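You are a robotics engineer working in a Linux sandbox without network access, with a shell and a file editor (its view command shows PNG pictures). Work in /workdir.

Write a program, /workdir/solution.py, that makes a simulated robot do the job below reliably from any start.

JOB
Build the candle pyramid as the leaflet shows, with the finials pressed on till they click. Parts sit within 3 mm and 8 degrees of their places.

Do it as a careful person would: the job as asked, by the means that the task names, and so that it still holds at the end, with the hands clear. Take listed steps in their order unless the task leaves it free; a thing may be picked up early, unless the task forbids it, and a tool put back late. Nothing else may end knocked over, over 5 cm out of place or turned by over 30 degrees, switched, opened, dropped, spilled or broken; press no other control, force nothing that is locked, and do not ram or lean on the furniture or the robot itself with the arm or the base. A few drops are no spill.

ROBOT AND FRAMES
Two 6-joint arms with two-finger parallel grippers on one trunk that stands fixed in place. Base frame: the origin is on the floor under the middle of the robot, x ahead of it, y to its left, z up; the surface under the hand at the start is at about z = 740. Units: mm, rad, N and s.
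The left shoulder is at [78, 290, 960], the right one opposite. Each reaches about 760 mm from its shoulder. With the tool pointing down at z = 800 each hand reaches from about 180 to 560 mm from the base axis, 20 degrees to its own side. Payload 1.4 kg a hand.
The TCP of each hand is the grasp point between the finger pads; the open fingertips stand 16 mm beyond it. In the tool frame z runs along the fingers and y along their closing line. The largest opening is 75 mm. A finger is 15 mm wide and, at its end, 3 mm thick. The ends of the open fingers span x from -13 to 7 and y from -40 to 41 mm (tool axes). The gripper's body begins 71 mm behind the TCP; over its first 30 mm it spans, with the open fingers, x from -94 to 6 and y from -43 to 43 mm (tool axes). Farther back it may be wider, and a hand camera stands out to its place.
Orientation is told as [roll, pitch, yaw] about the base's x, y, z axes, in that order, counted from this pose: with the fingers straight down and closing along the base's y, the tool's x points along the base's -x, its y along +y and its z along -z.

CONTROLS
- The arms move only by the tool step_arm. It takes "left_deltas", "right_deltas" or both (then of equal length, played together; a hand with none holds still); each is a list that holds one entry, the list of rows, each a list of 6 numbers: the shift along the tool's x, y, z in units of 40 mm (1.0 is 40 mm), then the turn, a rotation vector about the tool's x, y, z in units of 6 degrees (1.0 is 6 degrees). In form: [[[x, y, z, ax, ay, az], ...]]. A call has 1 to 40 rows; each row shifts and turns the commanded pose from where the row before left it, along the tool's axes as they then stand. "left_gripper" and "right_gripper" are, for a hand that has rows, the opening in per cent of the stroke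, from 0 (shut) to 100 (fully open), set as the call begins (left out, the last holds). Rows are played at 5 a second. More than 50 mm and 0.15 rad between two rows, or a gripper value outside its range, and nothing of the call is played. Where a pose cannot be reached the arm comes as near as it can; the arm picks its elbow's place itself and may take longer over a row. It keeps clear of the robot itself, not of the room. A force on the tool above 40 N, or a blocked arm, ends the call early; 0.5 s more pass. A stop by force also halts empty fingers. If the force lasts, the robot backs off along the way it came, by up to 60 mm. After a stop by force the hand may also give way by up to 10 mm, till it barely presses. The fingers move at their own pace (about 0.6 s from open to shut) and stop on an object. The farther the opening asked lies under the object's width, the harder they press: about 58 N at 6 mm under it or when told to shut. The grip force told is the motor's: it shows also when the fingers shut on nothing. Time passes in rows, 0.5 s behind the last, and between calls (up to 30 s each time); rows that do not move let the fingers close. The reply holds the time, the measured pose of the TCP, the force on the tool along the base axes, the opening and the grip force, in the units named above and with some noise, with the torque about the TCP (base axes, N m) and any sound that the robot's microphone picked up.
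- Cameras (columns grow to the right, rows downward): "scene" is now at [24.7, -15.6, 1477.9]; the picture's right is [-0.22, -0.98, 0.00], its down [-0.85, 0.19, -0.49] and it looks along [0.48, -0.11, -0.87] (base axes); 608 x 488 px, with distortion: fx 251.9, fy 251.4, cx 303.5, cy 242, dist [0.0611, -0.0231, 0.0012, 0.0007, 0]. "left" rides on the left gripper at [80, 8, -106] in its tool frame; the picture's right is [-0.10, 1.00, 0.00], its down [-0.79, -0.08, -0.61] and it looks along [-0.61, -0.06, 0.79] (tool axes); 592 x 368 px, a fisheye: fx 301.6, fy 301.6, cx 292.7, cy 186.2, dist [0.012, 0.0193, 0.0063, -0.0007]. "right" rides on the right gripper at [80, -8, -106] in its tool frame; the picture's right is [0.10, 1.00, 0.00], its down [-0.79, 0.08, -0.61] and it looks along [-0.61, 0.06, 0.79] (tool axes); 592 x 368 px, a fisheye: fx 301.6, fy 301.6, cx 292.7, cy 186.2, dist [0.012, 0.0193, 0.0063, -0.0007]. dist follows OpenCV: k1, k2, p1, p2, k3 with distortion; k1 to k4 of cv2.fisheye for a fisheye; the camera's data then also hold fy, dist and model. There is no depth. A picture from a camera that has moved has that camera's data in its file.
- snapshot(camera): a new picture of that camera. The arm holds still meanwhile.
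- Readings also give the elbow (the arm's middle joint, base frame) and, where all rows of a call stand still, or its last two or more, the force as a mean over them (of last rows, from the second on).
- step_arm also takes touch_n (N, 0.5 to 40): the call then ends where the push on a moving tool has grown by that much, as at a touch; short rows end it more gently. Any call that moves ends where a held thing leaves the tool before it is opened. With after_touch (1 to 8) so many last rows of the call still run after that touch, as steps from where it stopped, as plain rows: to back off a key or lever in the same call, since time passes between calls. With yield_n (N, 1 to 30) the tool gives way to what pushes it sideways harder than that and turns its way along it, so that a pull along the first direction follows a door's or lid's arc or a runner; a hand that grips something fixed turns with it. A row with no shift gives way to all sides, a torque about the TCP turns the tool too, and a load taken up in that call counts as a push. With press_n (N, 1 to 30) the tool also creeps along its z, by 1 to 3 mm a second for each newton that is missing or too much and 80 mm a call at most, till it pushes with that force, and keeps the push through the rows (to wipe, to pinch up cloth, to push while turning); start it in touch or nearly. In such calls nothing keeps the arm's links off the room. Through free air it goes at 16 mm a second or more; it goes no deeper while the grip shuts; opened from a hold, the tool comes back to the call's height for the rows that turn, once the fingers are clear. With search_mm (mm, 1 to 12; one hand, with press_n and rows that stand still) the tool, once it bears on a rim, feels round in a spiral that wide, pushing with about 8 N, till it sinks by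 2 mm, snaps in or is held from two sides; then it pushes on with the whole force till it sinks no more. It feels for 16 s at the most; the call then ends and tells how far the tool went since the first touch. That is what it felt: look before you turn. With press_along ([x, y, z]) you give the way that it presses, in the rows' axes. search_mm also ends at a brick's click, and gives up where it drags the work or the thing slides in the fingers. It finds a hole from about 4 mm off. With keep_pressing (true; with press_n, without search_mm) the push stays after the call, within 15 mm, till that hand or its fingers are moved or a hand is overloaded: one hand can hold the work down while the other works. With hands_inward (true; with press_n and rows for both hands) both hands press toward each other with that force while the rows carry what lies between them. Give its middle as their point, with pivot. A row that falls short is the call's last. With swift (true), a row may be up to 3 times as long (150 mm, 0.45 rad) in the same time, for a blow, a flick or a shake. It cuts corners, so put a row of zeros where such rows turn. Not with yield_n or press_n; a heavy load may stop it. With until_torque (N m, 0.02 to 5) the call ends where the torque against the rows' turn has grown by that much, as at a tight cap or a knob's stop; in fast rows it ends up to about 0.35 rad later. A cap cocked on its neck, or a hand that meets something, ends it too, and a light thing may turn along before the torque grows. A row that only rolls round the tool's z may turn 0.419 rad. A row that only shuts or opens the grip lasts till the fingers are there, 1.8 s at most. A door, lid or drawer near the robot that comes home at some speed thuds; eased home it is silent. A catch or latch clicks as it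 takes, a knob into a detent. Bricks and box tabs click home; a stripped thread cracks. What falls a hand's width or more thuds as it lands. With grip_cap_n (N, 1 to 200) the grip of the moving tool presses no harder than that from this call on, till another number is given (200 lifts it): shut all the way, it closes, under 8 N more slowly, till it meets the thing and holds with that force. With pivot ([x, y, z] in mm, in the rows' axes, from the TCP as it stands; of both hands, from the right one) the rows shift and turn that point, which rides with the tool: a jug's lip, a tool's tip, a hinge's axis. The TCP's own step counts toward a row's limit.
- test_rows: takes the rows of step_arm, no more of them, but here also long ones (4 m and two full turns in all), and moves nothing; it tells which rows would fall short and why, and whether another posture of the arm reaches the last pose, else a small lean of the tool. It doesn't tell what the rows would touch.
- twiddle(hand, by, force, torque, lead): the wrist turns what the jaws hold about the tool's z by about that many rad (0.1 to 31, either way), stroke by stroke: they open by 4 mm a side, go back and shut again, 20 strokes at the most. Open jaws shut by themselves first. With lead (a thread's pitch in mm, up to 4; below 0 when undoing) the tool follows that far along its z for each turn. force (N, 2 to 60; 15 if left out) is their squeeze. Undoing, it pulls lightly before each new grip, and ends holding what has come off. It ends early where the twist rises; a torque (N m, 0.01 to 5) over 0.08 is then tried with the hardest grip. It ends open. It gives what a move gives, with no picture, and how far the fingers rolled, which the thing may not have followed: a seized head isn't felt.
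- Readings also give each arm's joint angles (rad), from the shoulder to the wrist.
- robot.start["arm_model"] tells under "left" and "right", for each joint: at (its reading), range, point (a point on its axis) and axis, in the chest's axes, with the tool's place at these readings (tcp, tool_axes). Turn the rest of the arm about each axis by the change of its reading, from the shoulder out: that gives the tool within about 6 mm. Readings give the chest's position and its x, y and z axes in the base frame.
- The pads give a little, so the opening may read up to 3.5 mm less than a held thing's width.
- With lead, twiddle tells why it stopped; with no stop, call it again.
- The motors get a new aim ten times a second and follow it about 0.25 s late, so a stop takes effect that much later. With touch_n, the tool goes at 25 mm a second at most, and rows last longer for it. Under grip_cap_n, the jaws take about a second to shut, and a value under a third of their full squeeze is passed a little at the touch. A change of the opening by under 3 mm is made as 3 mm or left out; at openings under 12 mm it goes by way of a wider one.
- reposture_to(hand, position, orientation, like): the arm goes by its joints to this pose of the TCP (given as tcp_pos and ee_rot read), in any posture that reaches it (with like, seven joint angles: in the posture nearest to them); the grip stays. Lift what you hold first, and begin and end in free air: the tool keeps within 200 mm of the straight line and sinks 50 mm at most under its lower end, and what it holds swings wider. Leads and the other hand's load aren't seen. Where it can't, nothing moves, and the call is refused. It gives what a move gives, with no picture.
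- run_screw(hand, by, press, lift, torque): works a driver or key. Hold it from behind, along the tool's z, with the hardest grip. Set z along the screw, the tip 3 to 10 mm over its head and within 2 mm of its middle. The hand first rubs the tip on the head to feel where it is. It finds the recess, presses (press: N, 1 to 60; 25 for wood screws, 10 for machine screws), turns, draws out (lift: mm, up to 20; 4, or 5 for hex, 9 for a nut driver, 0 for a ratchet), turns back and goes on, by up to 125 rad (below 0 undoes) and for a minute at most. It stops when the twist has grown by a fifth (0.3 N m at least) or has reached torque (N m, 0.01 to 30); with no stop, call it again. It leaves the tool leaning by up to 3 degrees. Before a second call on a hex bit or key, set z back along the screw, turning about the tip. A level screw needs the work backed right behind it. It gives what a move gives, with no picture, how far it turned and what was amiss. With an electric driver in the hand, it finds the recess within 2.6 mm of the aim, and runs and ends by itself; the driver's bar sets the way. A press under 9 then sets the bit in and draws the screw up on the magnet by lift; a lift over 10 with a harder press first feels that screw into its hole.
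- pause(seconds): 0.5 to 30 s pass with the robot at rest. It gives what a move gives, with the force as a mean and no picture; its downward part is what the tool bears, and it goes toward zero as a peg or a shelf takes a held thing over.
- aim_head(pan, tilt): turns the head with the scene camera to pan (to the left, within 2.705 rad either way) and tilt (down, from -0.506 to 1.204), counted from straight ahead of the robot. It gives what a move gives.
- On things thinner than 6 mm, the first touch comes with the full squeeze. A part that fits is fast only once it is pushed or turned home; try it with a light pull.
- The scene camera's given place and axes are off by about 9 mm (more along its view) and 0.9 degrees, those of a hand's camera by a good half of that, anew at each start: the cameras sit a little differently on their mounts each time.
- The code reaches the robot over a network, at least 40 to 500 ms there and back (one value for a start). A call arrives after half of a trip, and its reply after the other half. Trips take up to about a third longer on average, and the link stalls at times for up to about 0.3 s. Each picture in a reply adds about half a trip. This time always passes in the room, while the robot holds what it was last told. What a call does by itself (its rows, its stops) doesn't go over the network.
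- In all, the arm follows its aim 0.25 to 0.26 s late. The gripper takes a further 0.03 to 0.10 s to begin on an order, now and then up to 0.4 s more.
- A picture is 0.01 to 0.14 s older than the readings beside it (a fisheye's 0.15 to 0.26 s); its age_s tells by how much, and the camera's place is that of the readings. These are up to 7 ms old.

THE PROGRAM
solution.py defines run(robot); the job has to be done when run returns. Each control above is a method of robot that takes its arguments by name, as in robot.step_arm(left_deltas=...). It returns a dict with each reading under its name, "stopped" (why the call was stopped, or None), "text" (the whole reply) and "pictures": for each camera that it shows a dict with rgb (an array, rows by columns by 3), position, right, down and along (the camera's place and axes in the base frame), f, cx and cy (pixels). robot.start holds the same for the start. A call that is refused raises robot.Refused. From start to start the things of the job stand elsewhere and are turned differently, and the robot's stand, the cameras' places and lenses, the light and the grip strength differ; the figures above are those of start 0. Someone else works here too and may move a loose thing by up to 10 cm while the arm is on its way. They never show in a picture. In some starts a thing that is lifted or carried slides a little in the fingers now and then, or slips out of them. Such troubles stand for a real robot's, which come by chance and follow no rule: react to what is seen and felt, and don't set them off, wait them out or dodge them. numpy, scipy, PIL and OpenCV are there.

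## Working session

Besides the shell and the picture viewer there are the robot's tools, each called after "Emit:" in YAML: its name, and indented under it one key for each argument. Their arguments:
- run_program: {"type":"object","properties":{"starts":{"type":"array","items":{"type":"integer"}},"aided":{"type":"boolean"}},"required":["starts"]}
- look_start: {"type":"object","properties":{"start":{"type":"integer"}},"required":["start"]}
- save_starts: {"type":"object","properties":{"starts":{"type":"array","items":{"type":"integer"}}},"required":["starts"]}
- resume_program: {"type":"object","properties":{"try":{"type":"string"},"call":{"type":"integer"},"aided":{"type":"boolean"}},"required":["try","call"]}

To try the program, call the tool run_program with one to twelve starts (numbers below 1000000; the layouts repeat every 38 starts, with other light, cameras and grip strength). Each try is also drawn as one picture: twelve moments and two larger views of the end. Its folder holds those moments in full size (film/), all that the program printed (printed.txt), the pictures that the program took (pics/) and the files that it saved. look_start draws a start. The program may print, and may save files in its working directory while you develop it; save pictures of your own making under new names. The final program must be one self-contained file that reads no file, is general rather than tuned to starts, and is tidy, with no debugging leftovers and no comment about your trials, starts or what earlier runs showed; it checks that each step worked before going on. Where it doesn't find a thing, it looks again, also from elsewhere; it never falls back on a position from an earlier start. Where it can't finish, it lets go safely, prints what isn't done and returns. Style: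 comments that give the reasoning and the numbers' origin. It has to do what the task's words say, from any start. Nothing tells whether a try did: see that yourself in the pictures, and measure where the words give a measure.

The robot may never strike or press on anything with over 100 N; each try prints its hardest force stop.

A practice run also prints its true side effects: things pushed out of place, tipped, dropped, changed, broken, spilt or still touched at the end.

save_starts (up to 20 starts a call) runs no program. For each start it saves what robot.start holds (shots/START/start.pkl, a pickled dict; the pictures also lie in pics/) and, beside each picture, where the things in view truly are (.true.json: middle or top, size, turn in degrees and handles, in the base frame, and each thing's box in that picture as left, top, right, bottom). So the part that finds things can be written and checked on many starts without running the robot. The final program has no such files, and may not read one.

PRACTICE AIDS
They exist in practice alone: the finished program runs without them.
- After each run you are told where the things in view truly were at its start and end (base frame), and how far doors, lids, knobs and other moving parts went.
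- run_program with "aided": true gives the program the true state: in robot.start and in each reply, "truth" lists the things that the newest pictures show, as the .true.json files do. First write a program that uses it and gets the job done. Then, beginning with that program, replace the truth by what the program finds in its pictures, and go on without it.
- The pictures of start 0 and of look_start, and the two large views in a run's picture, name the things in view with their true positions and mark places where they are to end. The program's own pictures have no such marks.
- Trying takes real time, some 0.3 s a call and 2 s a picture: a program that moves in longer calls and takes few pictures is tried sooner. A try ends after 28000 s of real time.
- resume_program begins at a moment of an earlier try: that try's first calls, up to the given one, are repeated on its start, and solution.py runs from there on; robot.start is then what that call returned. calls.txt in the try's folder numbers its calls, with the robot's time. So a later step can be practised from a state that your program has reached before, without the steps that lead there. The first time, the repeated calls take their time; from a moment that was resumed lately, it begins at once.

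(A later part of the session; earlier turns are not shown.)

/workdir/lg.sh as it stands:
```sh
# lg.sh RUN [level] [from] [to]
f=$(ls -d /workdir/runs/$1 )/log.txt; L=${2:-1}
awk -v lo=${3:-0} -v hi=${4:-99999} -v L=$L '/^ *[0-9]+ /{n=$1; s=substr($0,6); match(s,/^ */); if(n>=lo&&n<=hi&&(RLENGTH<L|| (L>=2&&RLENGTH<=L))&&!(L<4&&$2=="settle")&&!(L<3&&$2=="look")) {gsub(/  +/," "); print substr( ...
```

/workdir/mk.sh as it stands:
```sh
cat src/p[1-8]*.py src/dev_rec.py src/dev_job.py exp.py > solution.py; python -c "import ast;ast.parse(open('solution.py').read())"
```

Emit:
run_program:
  starts: [2,4,6,8,9,10,12,14,15,17,19,20]
  aided: true

```text
start 2: the program ran to its end; ended at 2622 s after 1307 calls; force stops 0; side effects: none; picture: runs/036_start2/film.png
truly, at the start (base frame, mm): pyramid base middle [595.0, -90.0, 755.0], turned -90.0 degrees; maple turntable middle [473.0, -341.0, 753.0], turned -117.0 degrees; cherry crown middle [654.0, -278.0, 752.0], turned -93.0 degrees; fan shaft middle [445.0, -229.0, 825.0], turned -82.0 degrees; vane wheel middle [635.0, 122.0, 763.0], turned 92.0 degrees; maple pillar middle [502.0, 200.0, 822.0], turned -112.0 degrees; turned tree middle [480.0, -52.0, 749.0], turned -170.0 degrees; red candle middle [452.0, 221.0, 780.0], turned -112.0 degrees; maple pillar middle [484.0, 156.0, 822.0], turned -112.0 degrees; turned tree middle [364.0, -341.0, 767.0], turned 33.0 degrees; red candle middle [434.0, 176.0, 780.0], turned -112.0 degrees; maple pillar middle [466.0, 111.0, 822.0], turned -112.0 degrees; turned tree middle [363.0, -107.0, 767.0], turned -19.0 degrees; red candle middle [416.0, 132.0, 780.0], turned -112.0 degrees; maple pillar middle [448.0, 67.0, 822.0], turned -112.0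 degrees; turned tree middle [593.0, -385.0, 767.0], turned 94.0 degrees
truly, at the end (base frame, mm): pyramid base middle [548.0, -44.0, 755.0], turned -50.0 degrees; maple turntable middle [547.0, -44.0, 776.0], turned -50.0 degrees; cherry crown middle [547.0, -45.0, 883.0], turned -50.0 degrees; fan shaft middle [547.0, -44.0, 851.0], turned -61.0 degrees; vane wheel middle [547.0, -44.0, 941.0], turned 20.0 degrees; maple pillar middle [490.0, -39.0, 819.0], turned -138.0 degrees; turned tree middle [524.0, -63.0, 791.0], turned -114.0 degrees; red candle middle [609.0, 8.0, 796.0], turned -164.0 degrees; maple pillar middle [553.0, 13.0, 818.0], turned -103.0 degrees; turned tree middle [528.0, -21.0, 791.0], turned 62.0 degrees; red candle middle [497.0, 17.0, 796.0], turned -124.0 degrees; maple pillar middle [543.0, -102.0, 818.0], turned -137.0 degrees; turned tree middle [566.0, -67.0, 791.0], turned -67.0 degrees; red candle middle [487.0, -95.0, 796.0], turned -154.0 degrees; maple pillar middle [606.0, -50.0, 819.0], turned -130.0 degrees; red candle middle [599.0, -105.0, 796.0], turned -93.0 degrees
Trouble: something is in the right hand's way.

start 4: the program ran to its end; ended at 2493 s after 1233 calls; force stops 0; side effects: none; picture: runs/036_start4/film.png
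truly, at the start (base frame, mm): pyramid base middle [502.0, 44.0, 755.0], turned -92.0 degrees; maple turntable middle [405.0, -182.0, 753.0], turned -105.0 degrees; cherry crown middle [577.0, -184.0, 752.0], turned 14.0 degrees; fan shaft middle [308.0, -84.0, 825.0], turned -90.0 degrees; vane wheel middle [528.0, 275.0, 763.0], turned -81.0 degrees; maple pillar middle [368.0, 342.0, 822.0], turned -85.0 degrees; turned tree middle [255.0, 300.0, 767.0], turned 79.0 degrees; red candle middle [315.0, 337.0, 780.0], turned -85.0 degrees; maple pillar middle [373.0, 294.0, 822.0], turned -85.0 degrees; turned tree middle [270.0, -24.0, 767.0], turned -155.0 degrees; red candle middle [319.0, 289.0, 780.0], turned -85.0 degrees; maple pillar middle [377.0, 246.0, 822.0], turned -85.0 degrees; turned tree middle [257.0, -152.0, 767.0], turned -87.0 degrees; red candle middle [323.0, 242.0, 780.0], turned -85.0 degrees; maple pillar middle [381.0, 198.0, 822.0], turned -85.0 degrees; turned tree middle [260.0, 121.0, 767.0], turned 130.0 degrees
truly, at the end (base frame, mm): pyramid base middle [463.0, 44.0, 755.0], turned -96.0 degrees; maple turntable middle [462.0, 44.0, 776.0], turned -97.0 degrees; cherry crown middle [462.0, 44.0, 883.0], turned -6.0 degrees; fan shaft middle [462.0, 44.0, 851.0], turned -78.0 degrees; vane wheel middle [462.0, 44.0, 941.0], turned -126.0 degrees; red candle middle [383.0, 52.0, 796.0], turned -168.0 degrees; turned tree middle [432.0, 48.0, 791.0], turned -13.0 degrees; red candle middle [454.0, -35.0, 796.0], turned -102.0 degrees; maple pillar middle [417.0, 8.0, 818.0], turned -125.0 degrees; red candle middle [471.0, 124.0, 796.0], turned -91.0 degrees; maple pillar middle [426.0, 89.0, 818.0], turned -113.0 degrees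; walnut finial middle [508.0, 80.0, 895.0], turned -143.0 degrees; walnut finial middle [417.0, 8.0, 895.0], turned -96.0 degrees; walnut finial middle [426.0, 89.0, 895.0], turned -174.0 degrees; felt dauber middle [310.0, 428.0, 767.0], turned -90.0 degrees; turned lid middle [308.0, 505.0, 756.0], turned -90.0 degrees
Trouble: the crown is not where it was seen.
Trouble: something is in the right hand's way.

start 6: the program ran to its end; ended at 2428 s after 1217 calls; force stops 0; side effects: none; picture: runs/036_start6/film.png
truly, at the start (base frame, mm): pyramid base middle [495.0, -40.0, 755.0], turned -90.0 degrees; maple turntable middle [336.0, -282.0, 753.0], turned -172.0 degrees; cherry crown middle [562.0, -255.0, 752.0], turned -88.0 degrees; fan shaft middle [308.0, -184.0, 825.0], turned -90.0 degrees; vane wheel middle [554.0, 176.0, 763.0], turned -91.0 degrees; maple pillar middle [359.0, 268.0, 822.0], turned -77.0 degrees; turned tree middle [364.0, -35.0, 767.0], turned -25.0 degrees; red candle middle [307.0, 256.0, 780.0], turned -77.0 degrees; maple pillar middle [370.0, 221.0, 822.0], turned -77.0 degrees; turned tree middle [258.0, 55.0, 767.0], turned -150.0 degrees; red candle middle [317.0, 209.0, 780.0], turned -77.0 degrees; maple pillar middle [381.0, 174.0, 822.0], turned -77.0 degrees; turned tree middle [359.0, -197.0, 767.0], turned -136.0 degrees; red candle middle [328.0, 162.0, 780.0], turned -77.0 degrees; maple pillar middle [391.0, 127.0, 822.0], turned -77.0 degrees; turned tree middle [630.0, -22.0, 767.0], turned 127.0 degrees
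truly, at the end (base frame, mm): pyramid base middle [494.0, -40.0, 755.0], turned -90.0 degrees; maple turntable middle [494.0, -41.0, 776.0], turned 179.0 degrees; cherry crown middle [493.0, -40.0, 882.0], turned 0.0 degrees; vane wheel middle [493.0, -40.0, 941.0], turned -119.0 degrees; maple pillar middle [453.0, 1.0, 818.0], turned -119.0 degrees; turned tree middle [524.0, -41.0, 791.0], turned -48.0 degrees; red candle middle [414.0, -40.0, 796.0], turned -117.0 degrees; maple pillar middle [453.0, -81.0, 818.0], turned -100.0 degrees; turned tree middle [494.0, -11.0, 791.0], turned -144.0 degrees; red candle middle [494.0, -120.0, 796.0], turned -87.0 degrees; maple pillar middle [534.0, -82.0, 818.0], turned -111.0 degrees; turned tree middle [493.0, -71.0, 791.0], turned 105.0 degrees; red candle middle [494.0, 39.0, 796.0], turned -77.0 degrees; maple pillar middle [535.0, 0.0, 818.0], turned -99.0 degrees; turned tree middle [464.0, -40.0, 791.0], turned 65.0 degrees; red candle middle [574.0, -41.0, 796.0], turned -86.0 degrees
Trouble: the crown lies otherwise than it seemed.
Trouble: something is in the right hand's way.
Trouble: something is in the right hand's way.
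Trouble: a part of the pyramid does not show.
Trouble: no part for this step can be got at.
Trouble: no part for this step can be got at.
Trouble: no part for this step can be got at.
Trouble: no part for this step can be got at.

start 8: the program ran to its end; ended at 2388 s after 1058 calls; force stops 0; side effects: none; picture: runs/036_start8/film.png
truly, at the start (base frame, mm): pyramid base middle [545.0, 10.0, 755.0], turned -90.0 degrees; maple turntable middle [481.0, -190.0, 753.0], turned -85.0 degrees; cherry crown middle [634.0, -235.0, 752.0], turned -109.0 degrees; fan shaft middle [358.0, -134.0, 825.0], turned -90.0 degrees; vane wheel middle [622.0, 227.0, 763.0], turned -95.0 degrees; maple pillar middle [408.0, 320.0, 822.0], turned -93.0 degrees; turned tree middle [307.0, -22.0, 767.0], turned 74.0 degrees; red candle middle [354.0, 322.0, 780.0], turned -93.0 degrees; maple pillar middle [406.0, 272.0, 822.0], turned -93.0 degrees; turned tree middle [417.0, -101.0, 767.0], turned 111.0 degrees; red candle middle [352.0, 275.0, 780.0], turned -93.0 degrees; maple pillar middle [403.0, 224.0, 822.0], turned -93.0 degrees; turned tree middle [321.0, -89.0, 767.0], turned -30.0 degrees; red candle middle [349.0, 227.0, 780.0], turned -93.0 degrees; maple pillar middle [401.0, 176.0, 822.0], turned -93.0 degrees; turned tree middle [371.0, -307.0, 767.0], turned -177.0 degrees
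truly, at the end (base frame, mm): pyramid base middle [494.0, 33.0, 755.0], turned -78.0 degrees; maple turntable middle [494.0, 34.0, 776.0], turned -80.0 degrees; cherry crown middle [493.0, 34.0, 882.0], turned -78.0 degrees; fan shaft middle [358.0, -134.0, 825.0], turned -90.0 degrees; vane wheel middle [622.0, 227.0, 763.0], turned -95.0 degrees; maple pillar middle [525.0, 82.0, 818.0], turned -129.0 degrees; turned tree middle [500.0, 4.0, 791.0], turned 73.0 degrees; red candle middle [478.0, 111.0, 796.0], turned -162.0 degrees; maple pillar middle [542.0, 2.0, 818.0], turned -115.0 degrees; turned tree middle [488.0, 63.0, 791.0], turned 100.0 degrees; red candle middle [415.0, 17.0, 796.0], turned -61.0 degrees; maple pillar middle [462.0, -16.0, 818.0], turned -122.0 degrees; turned tree middle [465.0, 28.0, 791.0], turned 5.0 degrees; red candle middle [510.0, -44.0, 796.0], turned -87.0 degrees; maple pillar middle [445.0, 65.0, 818.0], turned -109.0 degrees; turned tree middle [523.0, 39.0, 791.0], turned -164.0 degrees
Trouble: something is in the right hand's way.
Trouble: the candle is not where it was seen.
Trouble: the finial is not where it was seen.
Trouble: the finial is not between the fingers.
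Trouble: no part for this step can be got at.
Trouble: no part for this step can be got at.
Trouble: no part for this step can be got at.
Trouble: no part for this step can be got at.

start 9: the program ran to its end; ended at 3046 s after 1256 calls; force stops 0; side effects: py trees tipped; py shaft on the floor; picture: runs/036_start9/film.png
truly, at the start (base frame, mm): pyramid base middle [584.0, 16.0, 755.0], turned 174.0 degrees; maple turntable middle [468.0, -233.0, 753.0], turned 4.0 degrees; cherry crown middle [619.0, -214.0, 752.0], turned 79.0 degrees; fan shaft middle [358.0, -134.0, 825.0], turned -90.0 degrees; vane wheel middle [589.0, 232.0, 763.0], turned -92.0 degrees; maple pillar middle [405.0, 303.0, 822.0], turned -96.0 degrees; turned tree middle [302.0, -144.0, 767.0], turned -50.0 degrees; red candle middle [351.0, 309.0, 780.0], turned -96.0 degrees; maple pillar middle [400.0, 256.0, 822.0], turned -96.0 degrees; turned tree middle [484.0, -123.0, 767.0], turned -157.0 degrees; red candle middle [346.0, 261.0, 780.0], turned -96.0 degrees; maple pillar middle [394.0, 208.0, 822.0], turned -96.0 degrees; turned tree middle [312.0, -80.0, 767.0], turned -144.0 degrees; red candle middle [341.0, 214.0, 780.0], turned -96.0 degrees; maple pillar middle [389.0, 160.0, 822.0], turned -96.0 degrees; turned tree middle [404.0, 34.0, 767.0], turned 157.0 degrees
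truly, at the end (base frame, mm): pyramid base middle [551.0, 19.0, 755.0], turned 144.0 degrees; maple turntable middle [551.0, 20.0, 776.0], turned 39.0 degrees; cherry crown middle [556.0, 25.0, 889.0], turned 161.0 degrees; fan shaft middle [196.0, 205.0, 6.0], turned 55.0 degrees; vane wheel middle [599.0, 228.0, 763.0], turned -90.0 degrees; maple pillar middle [501.0, -8.0, 829.0], turned -121.0 degrees; turned tree middle [528.0, 1.0, 791.0], turned -80.0 degrees; red candle middle [598.0, 84.0, 796.0], turned -112.0 degrees; maple pillar middle [536.0, 76.0, 819.0], turned -92.0 degrees; turned tree middle [570.0, -4.0, 791.0], turned -173.0 degrees; red candle middle [487.0, 66.0, 796.0], turned -64.0 degrees; maple pillar middle [580.0, -33.0, 830.0], turned -116.0 degrees; turned tree middle [533.0, 43.0, 791.0], turned -154.0 degrees; red candle middle [504.0, -46.0, 796.0], turned -102.0 degrees; maple pillar middle [608.0, 40.0, 821.0], turned -116.0 degrees; red candle middle [616.0, -28.0, 796.0], turned -70.0 degrees
Trouble: a part of the pyramid does not show.
Trouble: the left arm does not reach.
Trouble: the left arm does not reach.
Trouble: something is in the left hand's way.
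Trouble: something is in the left hand's way.
Trouble: something is in the left hand's way.
Trouble: no part for this step can be got at.
Trouble: no part for this step can be got at.
Trouble: no part for this step can be got at.
Trouble: no part for this step can be got at.

start 10: the program ran to its end; ended at 2519 s after 1119 calls; force stops 0; side effects: none; picture: runs/036_start10/film.png
truly, at the start (base frame, mm): pyramid base middle [445.0, 10.0, 755.0], turned -90.0 degrees; maple turntable middle [366.0, -201.0, 753.0], turned -82.0 degrees; cherry crown middle [518.0, -202.0, 752.0], turned -105.0 degrees; fan shaft middle [258.0, -134.0, 825.0], turned -90.0 degrees; vane wheel middle [480.0, 217.0, 763.0], turned -175.0 degrees; maple pillar middle [312.0, 277.0, 822.0], turned -90.0 degrees; turned tree middle [203.0, 185.0, 767.0], turned -162.0 degrees; red candle middle [258.0, 277.0, 780.0], turned -90.0 degrees; maple pillar middle [312.0, 229.0, 822.0], turned -90.0 degrees; turned tree middle [201.0, -294.0, 767.0], turned 13.0 degrees; red candle middle [258.0, 229.0, 780.0], turned -90.0 degrees; maple pillar middle [312.0, 181.0, 822.0], turned -90.0 degrees; turned tree middle [320.0, 10.0, 767.0], turned -176.0 degrees; red candle middle [258.0, 181.0, 780.0], turned -90.0 degrees; maple pillar middle [312.0, 133.0, 822.0], turned -90.0 degrees; turned tree middle [299.0, -118.0, 767.0], turned -137.0 degrees
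truly, at the end (base frame, mm): pyramid base middle [443.0, 10.0, 755.0], turned -90.0 degrees; cherry crown middle [443.0, 10.0, 882.0], turned -90.0 degrees; fan shaft middle [258.0, -134.0, 825.0], turned -90.0 degrees; vane wheel middle [480.0, 217.0, 763.0], turned -175.0 degrees; red candle middle [444.0, 90.0, 796.0], turned -51.0 degrees; red candle middle [444.0, -70.0, 796.0], turned -160.0 degrees; maple pillar middle [484.0, -31.0, 818.0], turned -119.0 degrees; walnut finial middle [484.0, -31.0, 895.0], turned -146.0 degrees; walnut finial middle [204.0, -7.0, 749.0], turned -27.0 degrees; walnut finial middle [484.0, 51.0, 895.0], turned -169.0 degrees; walnut finial middle [402.0, -31.0, 895.0], turned 170.0 degrees; tree rack middle [258.0, -40.0, 765.0], turned -90.0 degrees; pillar rack middle [285.0, 205.0, 752.0], turned -91.0 degrees; rubber washer middle [295.0, -484.0, 744.0], turned -90.0 degrees; rubber washer middle [295.0, -536.0, 744.0], turned -90.0 degrees; wing nut middle [356.0, -484.0, 750.0], turned 180.0 degrees
Trouble: the tree is not where it was seen.
Trouble: the tree is not between the fingers.
Trouble: the tree is not between the fingers.
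Trouble: the tree is not where it was seen.
Trouble: the candle is not between the fingers.
Trouble: the finial is not where it was seen.
Trouble: the finial is not where it was seen.
Trouble: the finial is not where it was seen.

start 12: the program ran to its end; ended at 2452 s after 1292 calls; force stops 0; side effects: none; picture: runs/036_start12/film.png
truly, at the start (base frame, mm): pyramid base middle [621.0, 14.0, 755.0], turned -92.0 degrees; maple turntable middle [441.0, -250.0, 753.0], turned -77.0 degrees; cherry crown middle [644.0, -180.0, 752.0], turned -94.0 degrees; fan shaft middle [386.0, -152.0, 825.0], turned -94.0 degrees; vane wheel middle [648.0, 228.0, 763.0], turned -87.0 degrees; maple pillar middle [470.0, 282.0, 822.0], turned -88.0 degrees; turned tree middle [398.0, 339.0, 767.0], turned -50.0 degrees; red candle middle [416.0, 280.0, 780.0], turned -88.0 degrees; maple pillar middle [472.0, 234.0, 822.0], turned -88.0 degrees; turned tree middle [461.0, -9.0, 767.0], turned 143.0 degrees; red candle middle [418.0, 232.0, 780.0], turned -88.0 degrees; maple pillar middle [474.0, 186.0, 822.0], turned -88.0 degrees; turned tree middle [354.0, -132.0, 767.0], turned 82.0 degrees; red candle middle [420.0, 184.0, 780.0], turned -88.0 degrees; maple pillar middle [476.0, 138.0, 822.0], turned -88.0 degrees; turned tree middle [464.0, -154.0, 767.0], turned 148.0 degrees
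truly, at the end (base frame, mm): pyramid base middle [582.0, -1.0, 755.0], turned -48.0 degrees; maple turntable middle [581.0, -1.0, 776.0], turned -50.0 degrees; cherry crown middle [581.0, -1.0, 883.0], turned -49.0 degrees; fan shaft middle [581.0, -1.0, 851.0], turned -69.0 degrees; vane wheel middle [580.0, 0.0, 941.0], turned -113.0 degrees; maple pillar middle [585.0, 57.0, 818.0], turned -94.0 degrees; red candle middle [522.0, -54.0, 796.0], turned -104.0 degrees; red candle middle [529.0, 59.0, 796.0], turned -109.0 degrees; maple pillar middle [523.0, 3.0, 819.0], turned -98.0 degrees; turned tree middle [558.0, -20.0, 791.0], turned 121.0 degrees; red candle middle [635.0, -60.0, 796.0], turned -76.0 degrees; maple pillar middle [578.0, -58.0, 818.0], turned -106.0 degrees; turned tree middle [562.0, 22.0, 791.0], turned -172.0 degrees; walnut finial middle [523.0, 3.0, 895.0], turned -97.0 degrees; walnut finial middle [585.0, 57.0, 895.0], turned -133.0 degrees; walnut finial middle [639.0, -4.0, 895.0], turned -129.0 degrees
Trouble: something is in the left hand's way.
Trouble: the finial lies otherwise than it seemed.
Trouble: a part of the pyramid does not show.
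Trouble: the right arm does not get to where it is sent.

start 14: the program ran to its end; ended at 2501 s after 1187 calls; force stops 0; side effects: none; picture: runs/036_start14/film.png
truly, at the start (base frame, mm): pyramid base middle [486.0, 48.0, 755.0], turned -91.0 degrees; maple turntable middle [350.0, -187.0, 753.0], turned 106.0 degrees; cherry crown middle [515.0, -168.0, 752.0], turned 86.0 degrees; fan shaft middle [299.0, -69.0, 825.0], turned -93.0 degrees; vane wheel middle [487.0, 264.0, 763.0], turned -95.0 degrees; maple pillar middle [348.0, 328.0, 822.0], turned -90.0 degrees; turned tree middle [371.0, 390.0, 767.0], turned 77.0 degrees; red candle middle [294.0, 329.0, 780.0], turned -90.0 degrees; maple pillar middle [348.0, 280.0, 822.0], turned -90.0 degrees; turned tree middle [205.0, 217.0, 767.0], turned 124.0 degrees; red candle middle [294.0, 281.0, 780.0], turned -90.0 degrees; maple pillar middle [347.0, 232.0, 822.0], turned -90.0 degrees; turned tree middle [344.0, 69.0, 767.0], turned -164.0 degrees; red candle middle [293.0, 233.0, 780.0], turned -90.0 degrees; maple pillar middle [347.0, 184.0, 822.0], turned -90.0 degrees; turned tree middle [202.0, 14.0, 767.0], turned -29.0 degrees
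truly, at the end (base frame, mm): pyramid base middle [472.0, 49.0, 755.0], turned -82.0 degrees; maple turntable middle [472.0, 49.0, 776.0], turned 96.0 degrees; cherry crown middle [471.0, 49.0, 883.0], turned 99.0 degrees; fan shaft middle [472.0, 49.0, 851.0], turned -65.0 degrees; vane wheel middle [472.0, 49.0, 941.0], turned -115.0 degrees; red candle middle [460.0, 128.0, 796.0], turned 169.0 degrees; turned tree middle [442.0, 46.0, 791.0], turned 40.0 degrees; red candle middle [393.0, 38.0, 796.0], turned -143.0 degrees; maple pillar middle [437.0, 3.0, 818.0], turned -118.0 degrees; red candle middle [483.0, -31.0, 796.0], turned -96.0 degrees; maple pillar middle [425.0, 84.0, 819.0], turned -90.0 degrees; walnut finial middle [425.0, 84.0, 895.0], turned 0.0 degrees; walnut finial middle [437.0, 3.0, 895.0], turned 161.0 degrees; walnut finial middle [506.0, 96.0, 895.0], turned 174.0 degrees; cherry jam plug middle [305.0, -550.0, 762.0], turned -90.0 degrees; felt dauber middle [260.0, 428.0, 767.0], turned -90.0 degrees
Trouble: something is in the right hand's way.
Trouble: the left arm stopped: a row fell short.
Trouble: the left arm stopped: a row fell short.
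Trouble: the finial is not where it was seen.
Trouble: the fan shaft does not go in.

start 15: the program ran to its end; ended at 2345 s after 1232 calls; force stops 0; side effects: none; picture: runs/036_start15/film.png
truly, at the start (base frame, mm): pyramid base middle [553.0, 57.0, 755.0], turned -86.0 degrees; maple turntable middle [409.0, -180.0, 753.0], turned -156.0 degrees; cherry crown middle [586.0, -135.0, 752.0], turned -89.0 degrees; fan shaft middle [328.0, -83.0, 825.0], turned -90.0 degrees; vane wheel middle [560.0, 265.0, 763.0], turned -86.0 degrees; maple pillar middle [362.0, 327.0, 822.0], turned -90.0 degrees; turned tree middle [259.0, 28.0, 767.0], turned 131.0 degrees; red candle middle [308.0, 327.0, 780.0], turned -90.0 degrees; maple pillar middle [362.0, 279.0, 822.0], turned -90.0 degrees; turned tree middle [267.0, 102.0, 767.0], turned 103.0 degrees; red candle middle [308.0, 279.0, 780.0], turned -90.0 degrees; maple pillar middle [362.0, 231.0, 822.0], turned -90.0 degrees; turned tree middle [418.0, 284.0, 767.0], turned 178.0 degrees; red candle middle [308.0, 231.0, 780.0], turned -90.0 degrees; maple pillar middle [362.0, 183.0, 822.0], turned -90.0 degrees; turned tree middle [429.0, 63.0, 749.0], turned 118.0 degrees
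truly, at the end (base frame, mm): pyramid base middle [549.0, 49.0, 755.0], turned -65.0 degrees; maple turntable middle [549.0, 50.0, 776.0], turned -153.0 degrees; cherry crown middle [549.0, 49.0, 883.0], turned -65.0 degrees; fan shaft middle [549.0, 49.0, 851.0], turned -63.0 degrees; vane wheel middle [549.0, 49.0, 941.0], turned -105.0 degrees; maple pillar middle [494.0, 69.0, 818.0], turned -121.0 degrees; red candle middle [476.0, 14.0, 796.0], turned -105.0 degrees; maple pillar middle [569.0, 104.0, 818.0], turned -115.0 degrees; red candle middle [515.0, 122.0, 796.0], turned -55.0 degrees; maple pillar middle [530.0, -5.0, 818.0], turned -112.0 degrees; turned tree middle [522.0, 36.0, 791.0], turned 128.0 degrees; red candle middle [585.0, -22.0, 796.0], turned -92.0 degrees; walnut finial middle [569.0, 104.0, 895.0], turned -143.0 degrees; walnut finial middle [494.0, 69.0, 895.0], turned 123.0 degrees; walnut finial middle [530.0, -5.0, 895.0], turned -153.0 degrees; felt dauber middle [310.0, 428.0, 767.0], turned -90.0 degrees
Trouble: the tree is not between the fingers.
Trouble: the left arm stopped: stopped in row 10 (left hand): the held thing left the tool; the commanded pose is now the measured one.
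Trouble: the vane wheel has left the fingers.

start 17: the program ran to its end; ended at 1875 s after 799 calls; force stops 0; side effects: py finial0 is still touched; picture: runs/036_start17/film.png
truly, at the start (base frame, mm): pyramid base middle [449.0, -31.0, 755.0], turned -92.0 degrees; maple turntable middle [312.0, -292.0, 753.0], turned 178.0 degrees; cherry crown middle [489.0, -253.0, 752.0], turned -91.0 degrees; fan shaft middle [258.0, -184.0, 825.0], turned -90.0 degrees; vane wheel middle [444.0, 175.0, 763.0], turned -93.0 degrees; maple pillar middle [311.0, 220.0, 822.0], turned -90.0 degrees; turned tree middle [293.0, 20.0, 767.0], turned 127.0 degrees; red candle middle [257.0, 220.0, 780.0], turned -90.0 degrees; maple pillar middle [311.0, 172.0, 822.0], turned -90.0 degrees; turned tree middle [307.0, 292.0, 767.0], turned 124.0 degrees; red candle middle [257.0, 172.0, 780.0], turned -90.0 degrees; maple pillar middle [310.0, 124.0, 822.0], turned -90.0 degrees; turned tree middle [205.0, 18.0, 767.0], turned 69.0 degrees; red candle middle [256.0, 124.0, 780.0], turned -90.0 degrees; maple pillar middle [310.0, 76.0, 822.0], turned -90.0 degrees; turned tree middle [297.0, -109.0, 767.0], turned 79.0 degrees
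truly, at the end (base frame, mm): pyramid base middle [433.0, -37.0, 755.0], turned -85.0 degrees; maple turntable middle [433.0, -37.0, 776.0], turned -172.0 degrees; cherry crown middle [433.0, -37.0, 883.0], turned -85.0 degrees; fan shaft middle [258.0, -186.0, 825.0], turned -91.0 degrees; vane wheel middle [444.0, 175.0, 763.0], turned -93.0 degrees; maple pillar middle [388.0, 0.0, 818.0], turned -119.0 degrees; turned tree middle [403.0, -41.0, 791.0], turned 135.0 degrees; red candle middle [353.0, -44.0, 796.0], turned -145.0 degrees; maple pillar middle [470.0, 7.0, 818.0], turned -111.0 degrees; turned tree middle [463.0, -33.0, 791.0], turned -158.0 degrees; red candle middle [441.0, -116.0, 796.0], turned -111.0 degrees; maple pillar middle [396.0, -82.0, 818.0], turned -119.0 degrees; turned tree middle [429.0, -7.0, 791.0], turned 165.0 degrees; red candle middle [426.0, 43.0, 796.0], turned -45.0 degrees; maple pillar middle [477.0, -75.0, 818.0], turned -119.0 degrees; turned tree middle [437.0, -67.0, 791.0], turned 18.0 degrees
Trouble: something is in the right hand's way.
Trouble: the finial has slid in the fingers.
Trouble: there is no place for the part as it is held.
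Trouble: there is no place for the part as it is held.
Trouble: there is no place for the part as it is held.
Trouble: there is no place for the part as it is held.
Trouble: there is no place for the part as it is held.
Trouble: there is no place for the part as it is held.

start 19: the program ran to its end; ended at 2139 s after 1033 calls; force stops 0; side effects: none; picture: runs/036_start19/film.png
truly, at the start (base frame, mm): pyramid base middle [492.0, 93.0, 755.0], turned -92.0 degrees; maple turntable middle [270.0, -167.0, 753.0], turned -147.0 degrees; cherry crown middle [575.0, -150.0, 752.0], turned 1.0 degrees; fan shaft middle [258.0, -34.0, 825.0], turned -90.0 degrees; vane wheel middle [523.0, 301.0, 763.0], turned -92.0 degrees; maple pillar middle [298.0, 411.0, 822.0], turned -84.0 degrees; turned tree middle [412.0, -37.0, 767.0], turned 44.0 degrees; red candle middle [245.0, 405.0, 780.0], turned -84.0 degrees; maple pillar middle [303.0, 363.0, 822.0], turned -84.0 degrees; turned tree middle [365.0, -28.0, 767.0], turned 76.0 degrees; red candle middle [250.0, 357.0, 780.0], turned -84.0 degrees; maple pillar middle [308.0, 315.0, 822.0], turned -84.0 degrees; turned tree middle [295.0, 71.0, 767.0], turned -176.0 degrees; red candle middle [255.0, 310.0, 780.0], turned -84.0 degrees; maple pillar middle [314.0, 268.0, 822.0], turned -84.0 degrees; turned tree middle [301.0, 162.0, 767.0], turned -126.0 degrees
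truly, at the end (base frame, mm): pyramid base middle [488.0, 92.0, 755.0], turned -91.0 degrees; maple turntable middle [488.0, 93.0, 776.0], turned -92.0 degrees; cherry crown middle [488.0, 92.0, 883.0], turned -1.0 degrees; fan shaft middle [291.0, -33.0, 825.0], turned -91.0 degrees; vane wheel middle [523.0, 301.0, 763.0], turned -92.0 degrees; maple pillar middle [448.0, 134.0, 819.0], turned -122.0 degrees; turned tree middle [489.0, 123.0, 791.0], turned 9.0 degrees; red candle middle [491.0, 172.0, 796.0], turned -138.0 degrees; maple pillar middle [446.0, 53.0, 819.0], turned -107.0 degrees; turned tree middle [518.0, 91.0, 791.0], turned 122.0 degrees; red candle middle [409.0, 94.0, 796.0], turned 173.0 degrees; turned tree middle [458.0, 94.0, 791.0], turned 170.0 degrees; red candle middle [487.0, 13.0, 796.0], turned -114.0 degrees; maple pillar middle [530.0, 132.0, 818.0], turned -124.0 degrees; turned tree middle [487.0, 63.0, 791.0], turned -147.0 degrees; red candle middle [568.0, 91.0, 796.0], turned -48.0 degrees
Trouble: something is in the left hand's way.
Trouble: the right arm stopped: a row fell short.
Trouble: the right arm stopped: a row fell short.
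Trouble: the right arm stopped: a row fell short.
Trouble: the finial is not where it was seen.
Trouble: the finial lies otherwise than it seemed.
Trouble: the finial lies otherwise than it seemed.
Trouble: the finial is not between the fingers.

start 20: the program ran to its end; ended at 2949 s after 1267 calls; force stops 0; side effects: none; picture: runs/036_start20/film.png
truly, at the start (base frame, mm): pyramid base middle [484.0, -53.0, 755.0], turned 8.0 degrees; maple turntable middle [344.0, -276.0, 753.0], turned -87.0 degrees; cherry crown middle [512.0, -279.0, 752.0], turned -116.0 degrees; fan shaft middle [258.0, -184.0, 825.0], turned -90.0 degrees; vane wheel middle [481.0, 173.0, 763.0], turned -98.0 degrees; maple pillar middle [318.0, 215.0, 822.0], turned -90.0 degrees; turned tree middle [204.0, 47.0, 767.0], turned -109.0 degrees; red candle middle [264.0, 215.0, 780.0], turned -90.0 degrees; maple pillar middle [319.0, 167.0, 822.0], turned -90.0 degrees; turned tree middle [305.0, -52.0, 767.0], turned -24.0 degrees; red candle middle [265.0, 167.0, 780.0], turned -90.0 degrees; maple pillar middle [319.0, 119.0, 822.0], turned -90.0 degrees; turned tree middle [220.0, -57.0, 767.0], turned -142.0 degrees; red candle middle [265.0, 119.0, 780.0], turned -90.0 degrees; maple pillar middle [320.0, 71.0, 822.0], turned -90.0 degrees; turned tree middle [260.0, -255.0, 767.0], turned -177.0 degrees
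truly, at the end (base frame, mm): pyramid base middle [489.0, -46.0, 755.0], turned 29.0 degrees; maple turntable middle [488.0, -46.0, 776.0], turned -66.0 degrees; cherry crown middle [488.0, -47.0, 882.0], turned -61.0 degrees; fan shaft middle [488.0, -47.0, 851.0], turned -40.0 degrees; vane wheel middle [488.0, -47.0, 941.0], turned -115.0 degrees; maple pillar middle [433.0, -31.0, 818.0], turned -108.0 degrees; turned tree middle [476.0, -19.0, 791.0], turned 74.0 degrees; red candle middle [419.0, -85.0, 796.0], turned -1.0 degrees; maple pillar middle [473.0, -102.0, 818.0], turned -118.0 degrees; turned tree middle [501.0, -73.0, 791.0], turned -120.0 degrees; red candle middle [450.0, 23.0, 796.0], turned -32.0 degrees; maple pillar middle [504.0, 9.0, 818.0], turned -115.0 degrees; turned tree middle [461.0, -59.0, 791.0], turned 143.0 degrees; maple pillar middle [545.0, -62.0, 818.0], turned -116.0 degrees; red candle middle [528.0, -116.0, 796.0], turned -88.0 degrees; walnut finial middle [504.0, 9.0, 895.0], turned -179.0 degrees
Trouble: the candle is not between the fingers.
Trouble: the finial does not go in.
Trouble: the fan shaft does not go in.
Trouble: the fan shaft does not go in.
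```

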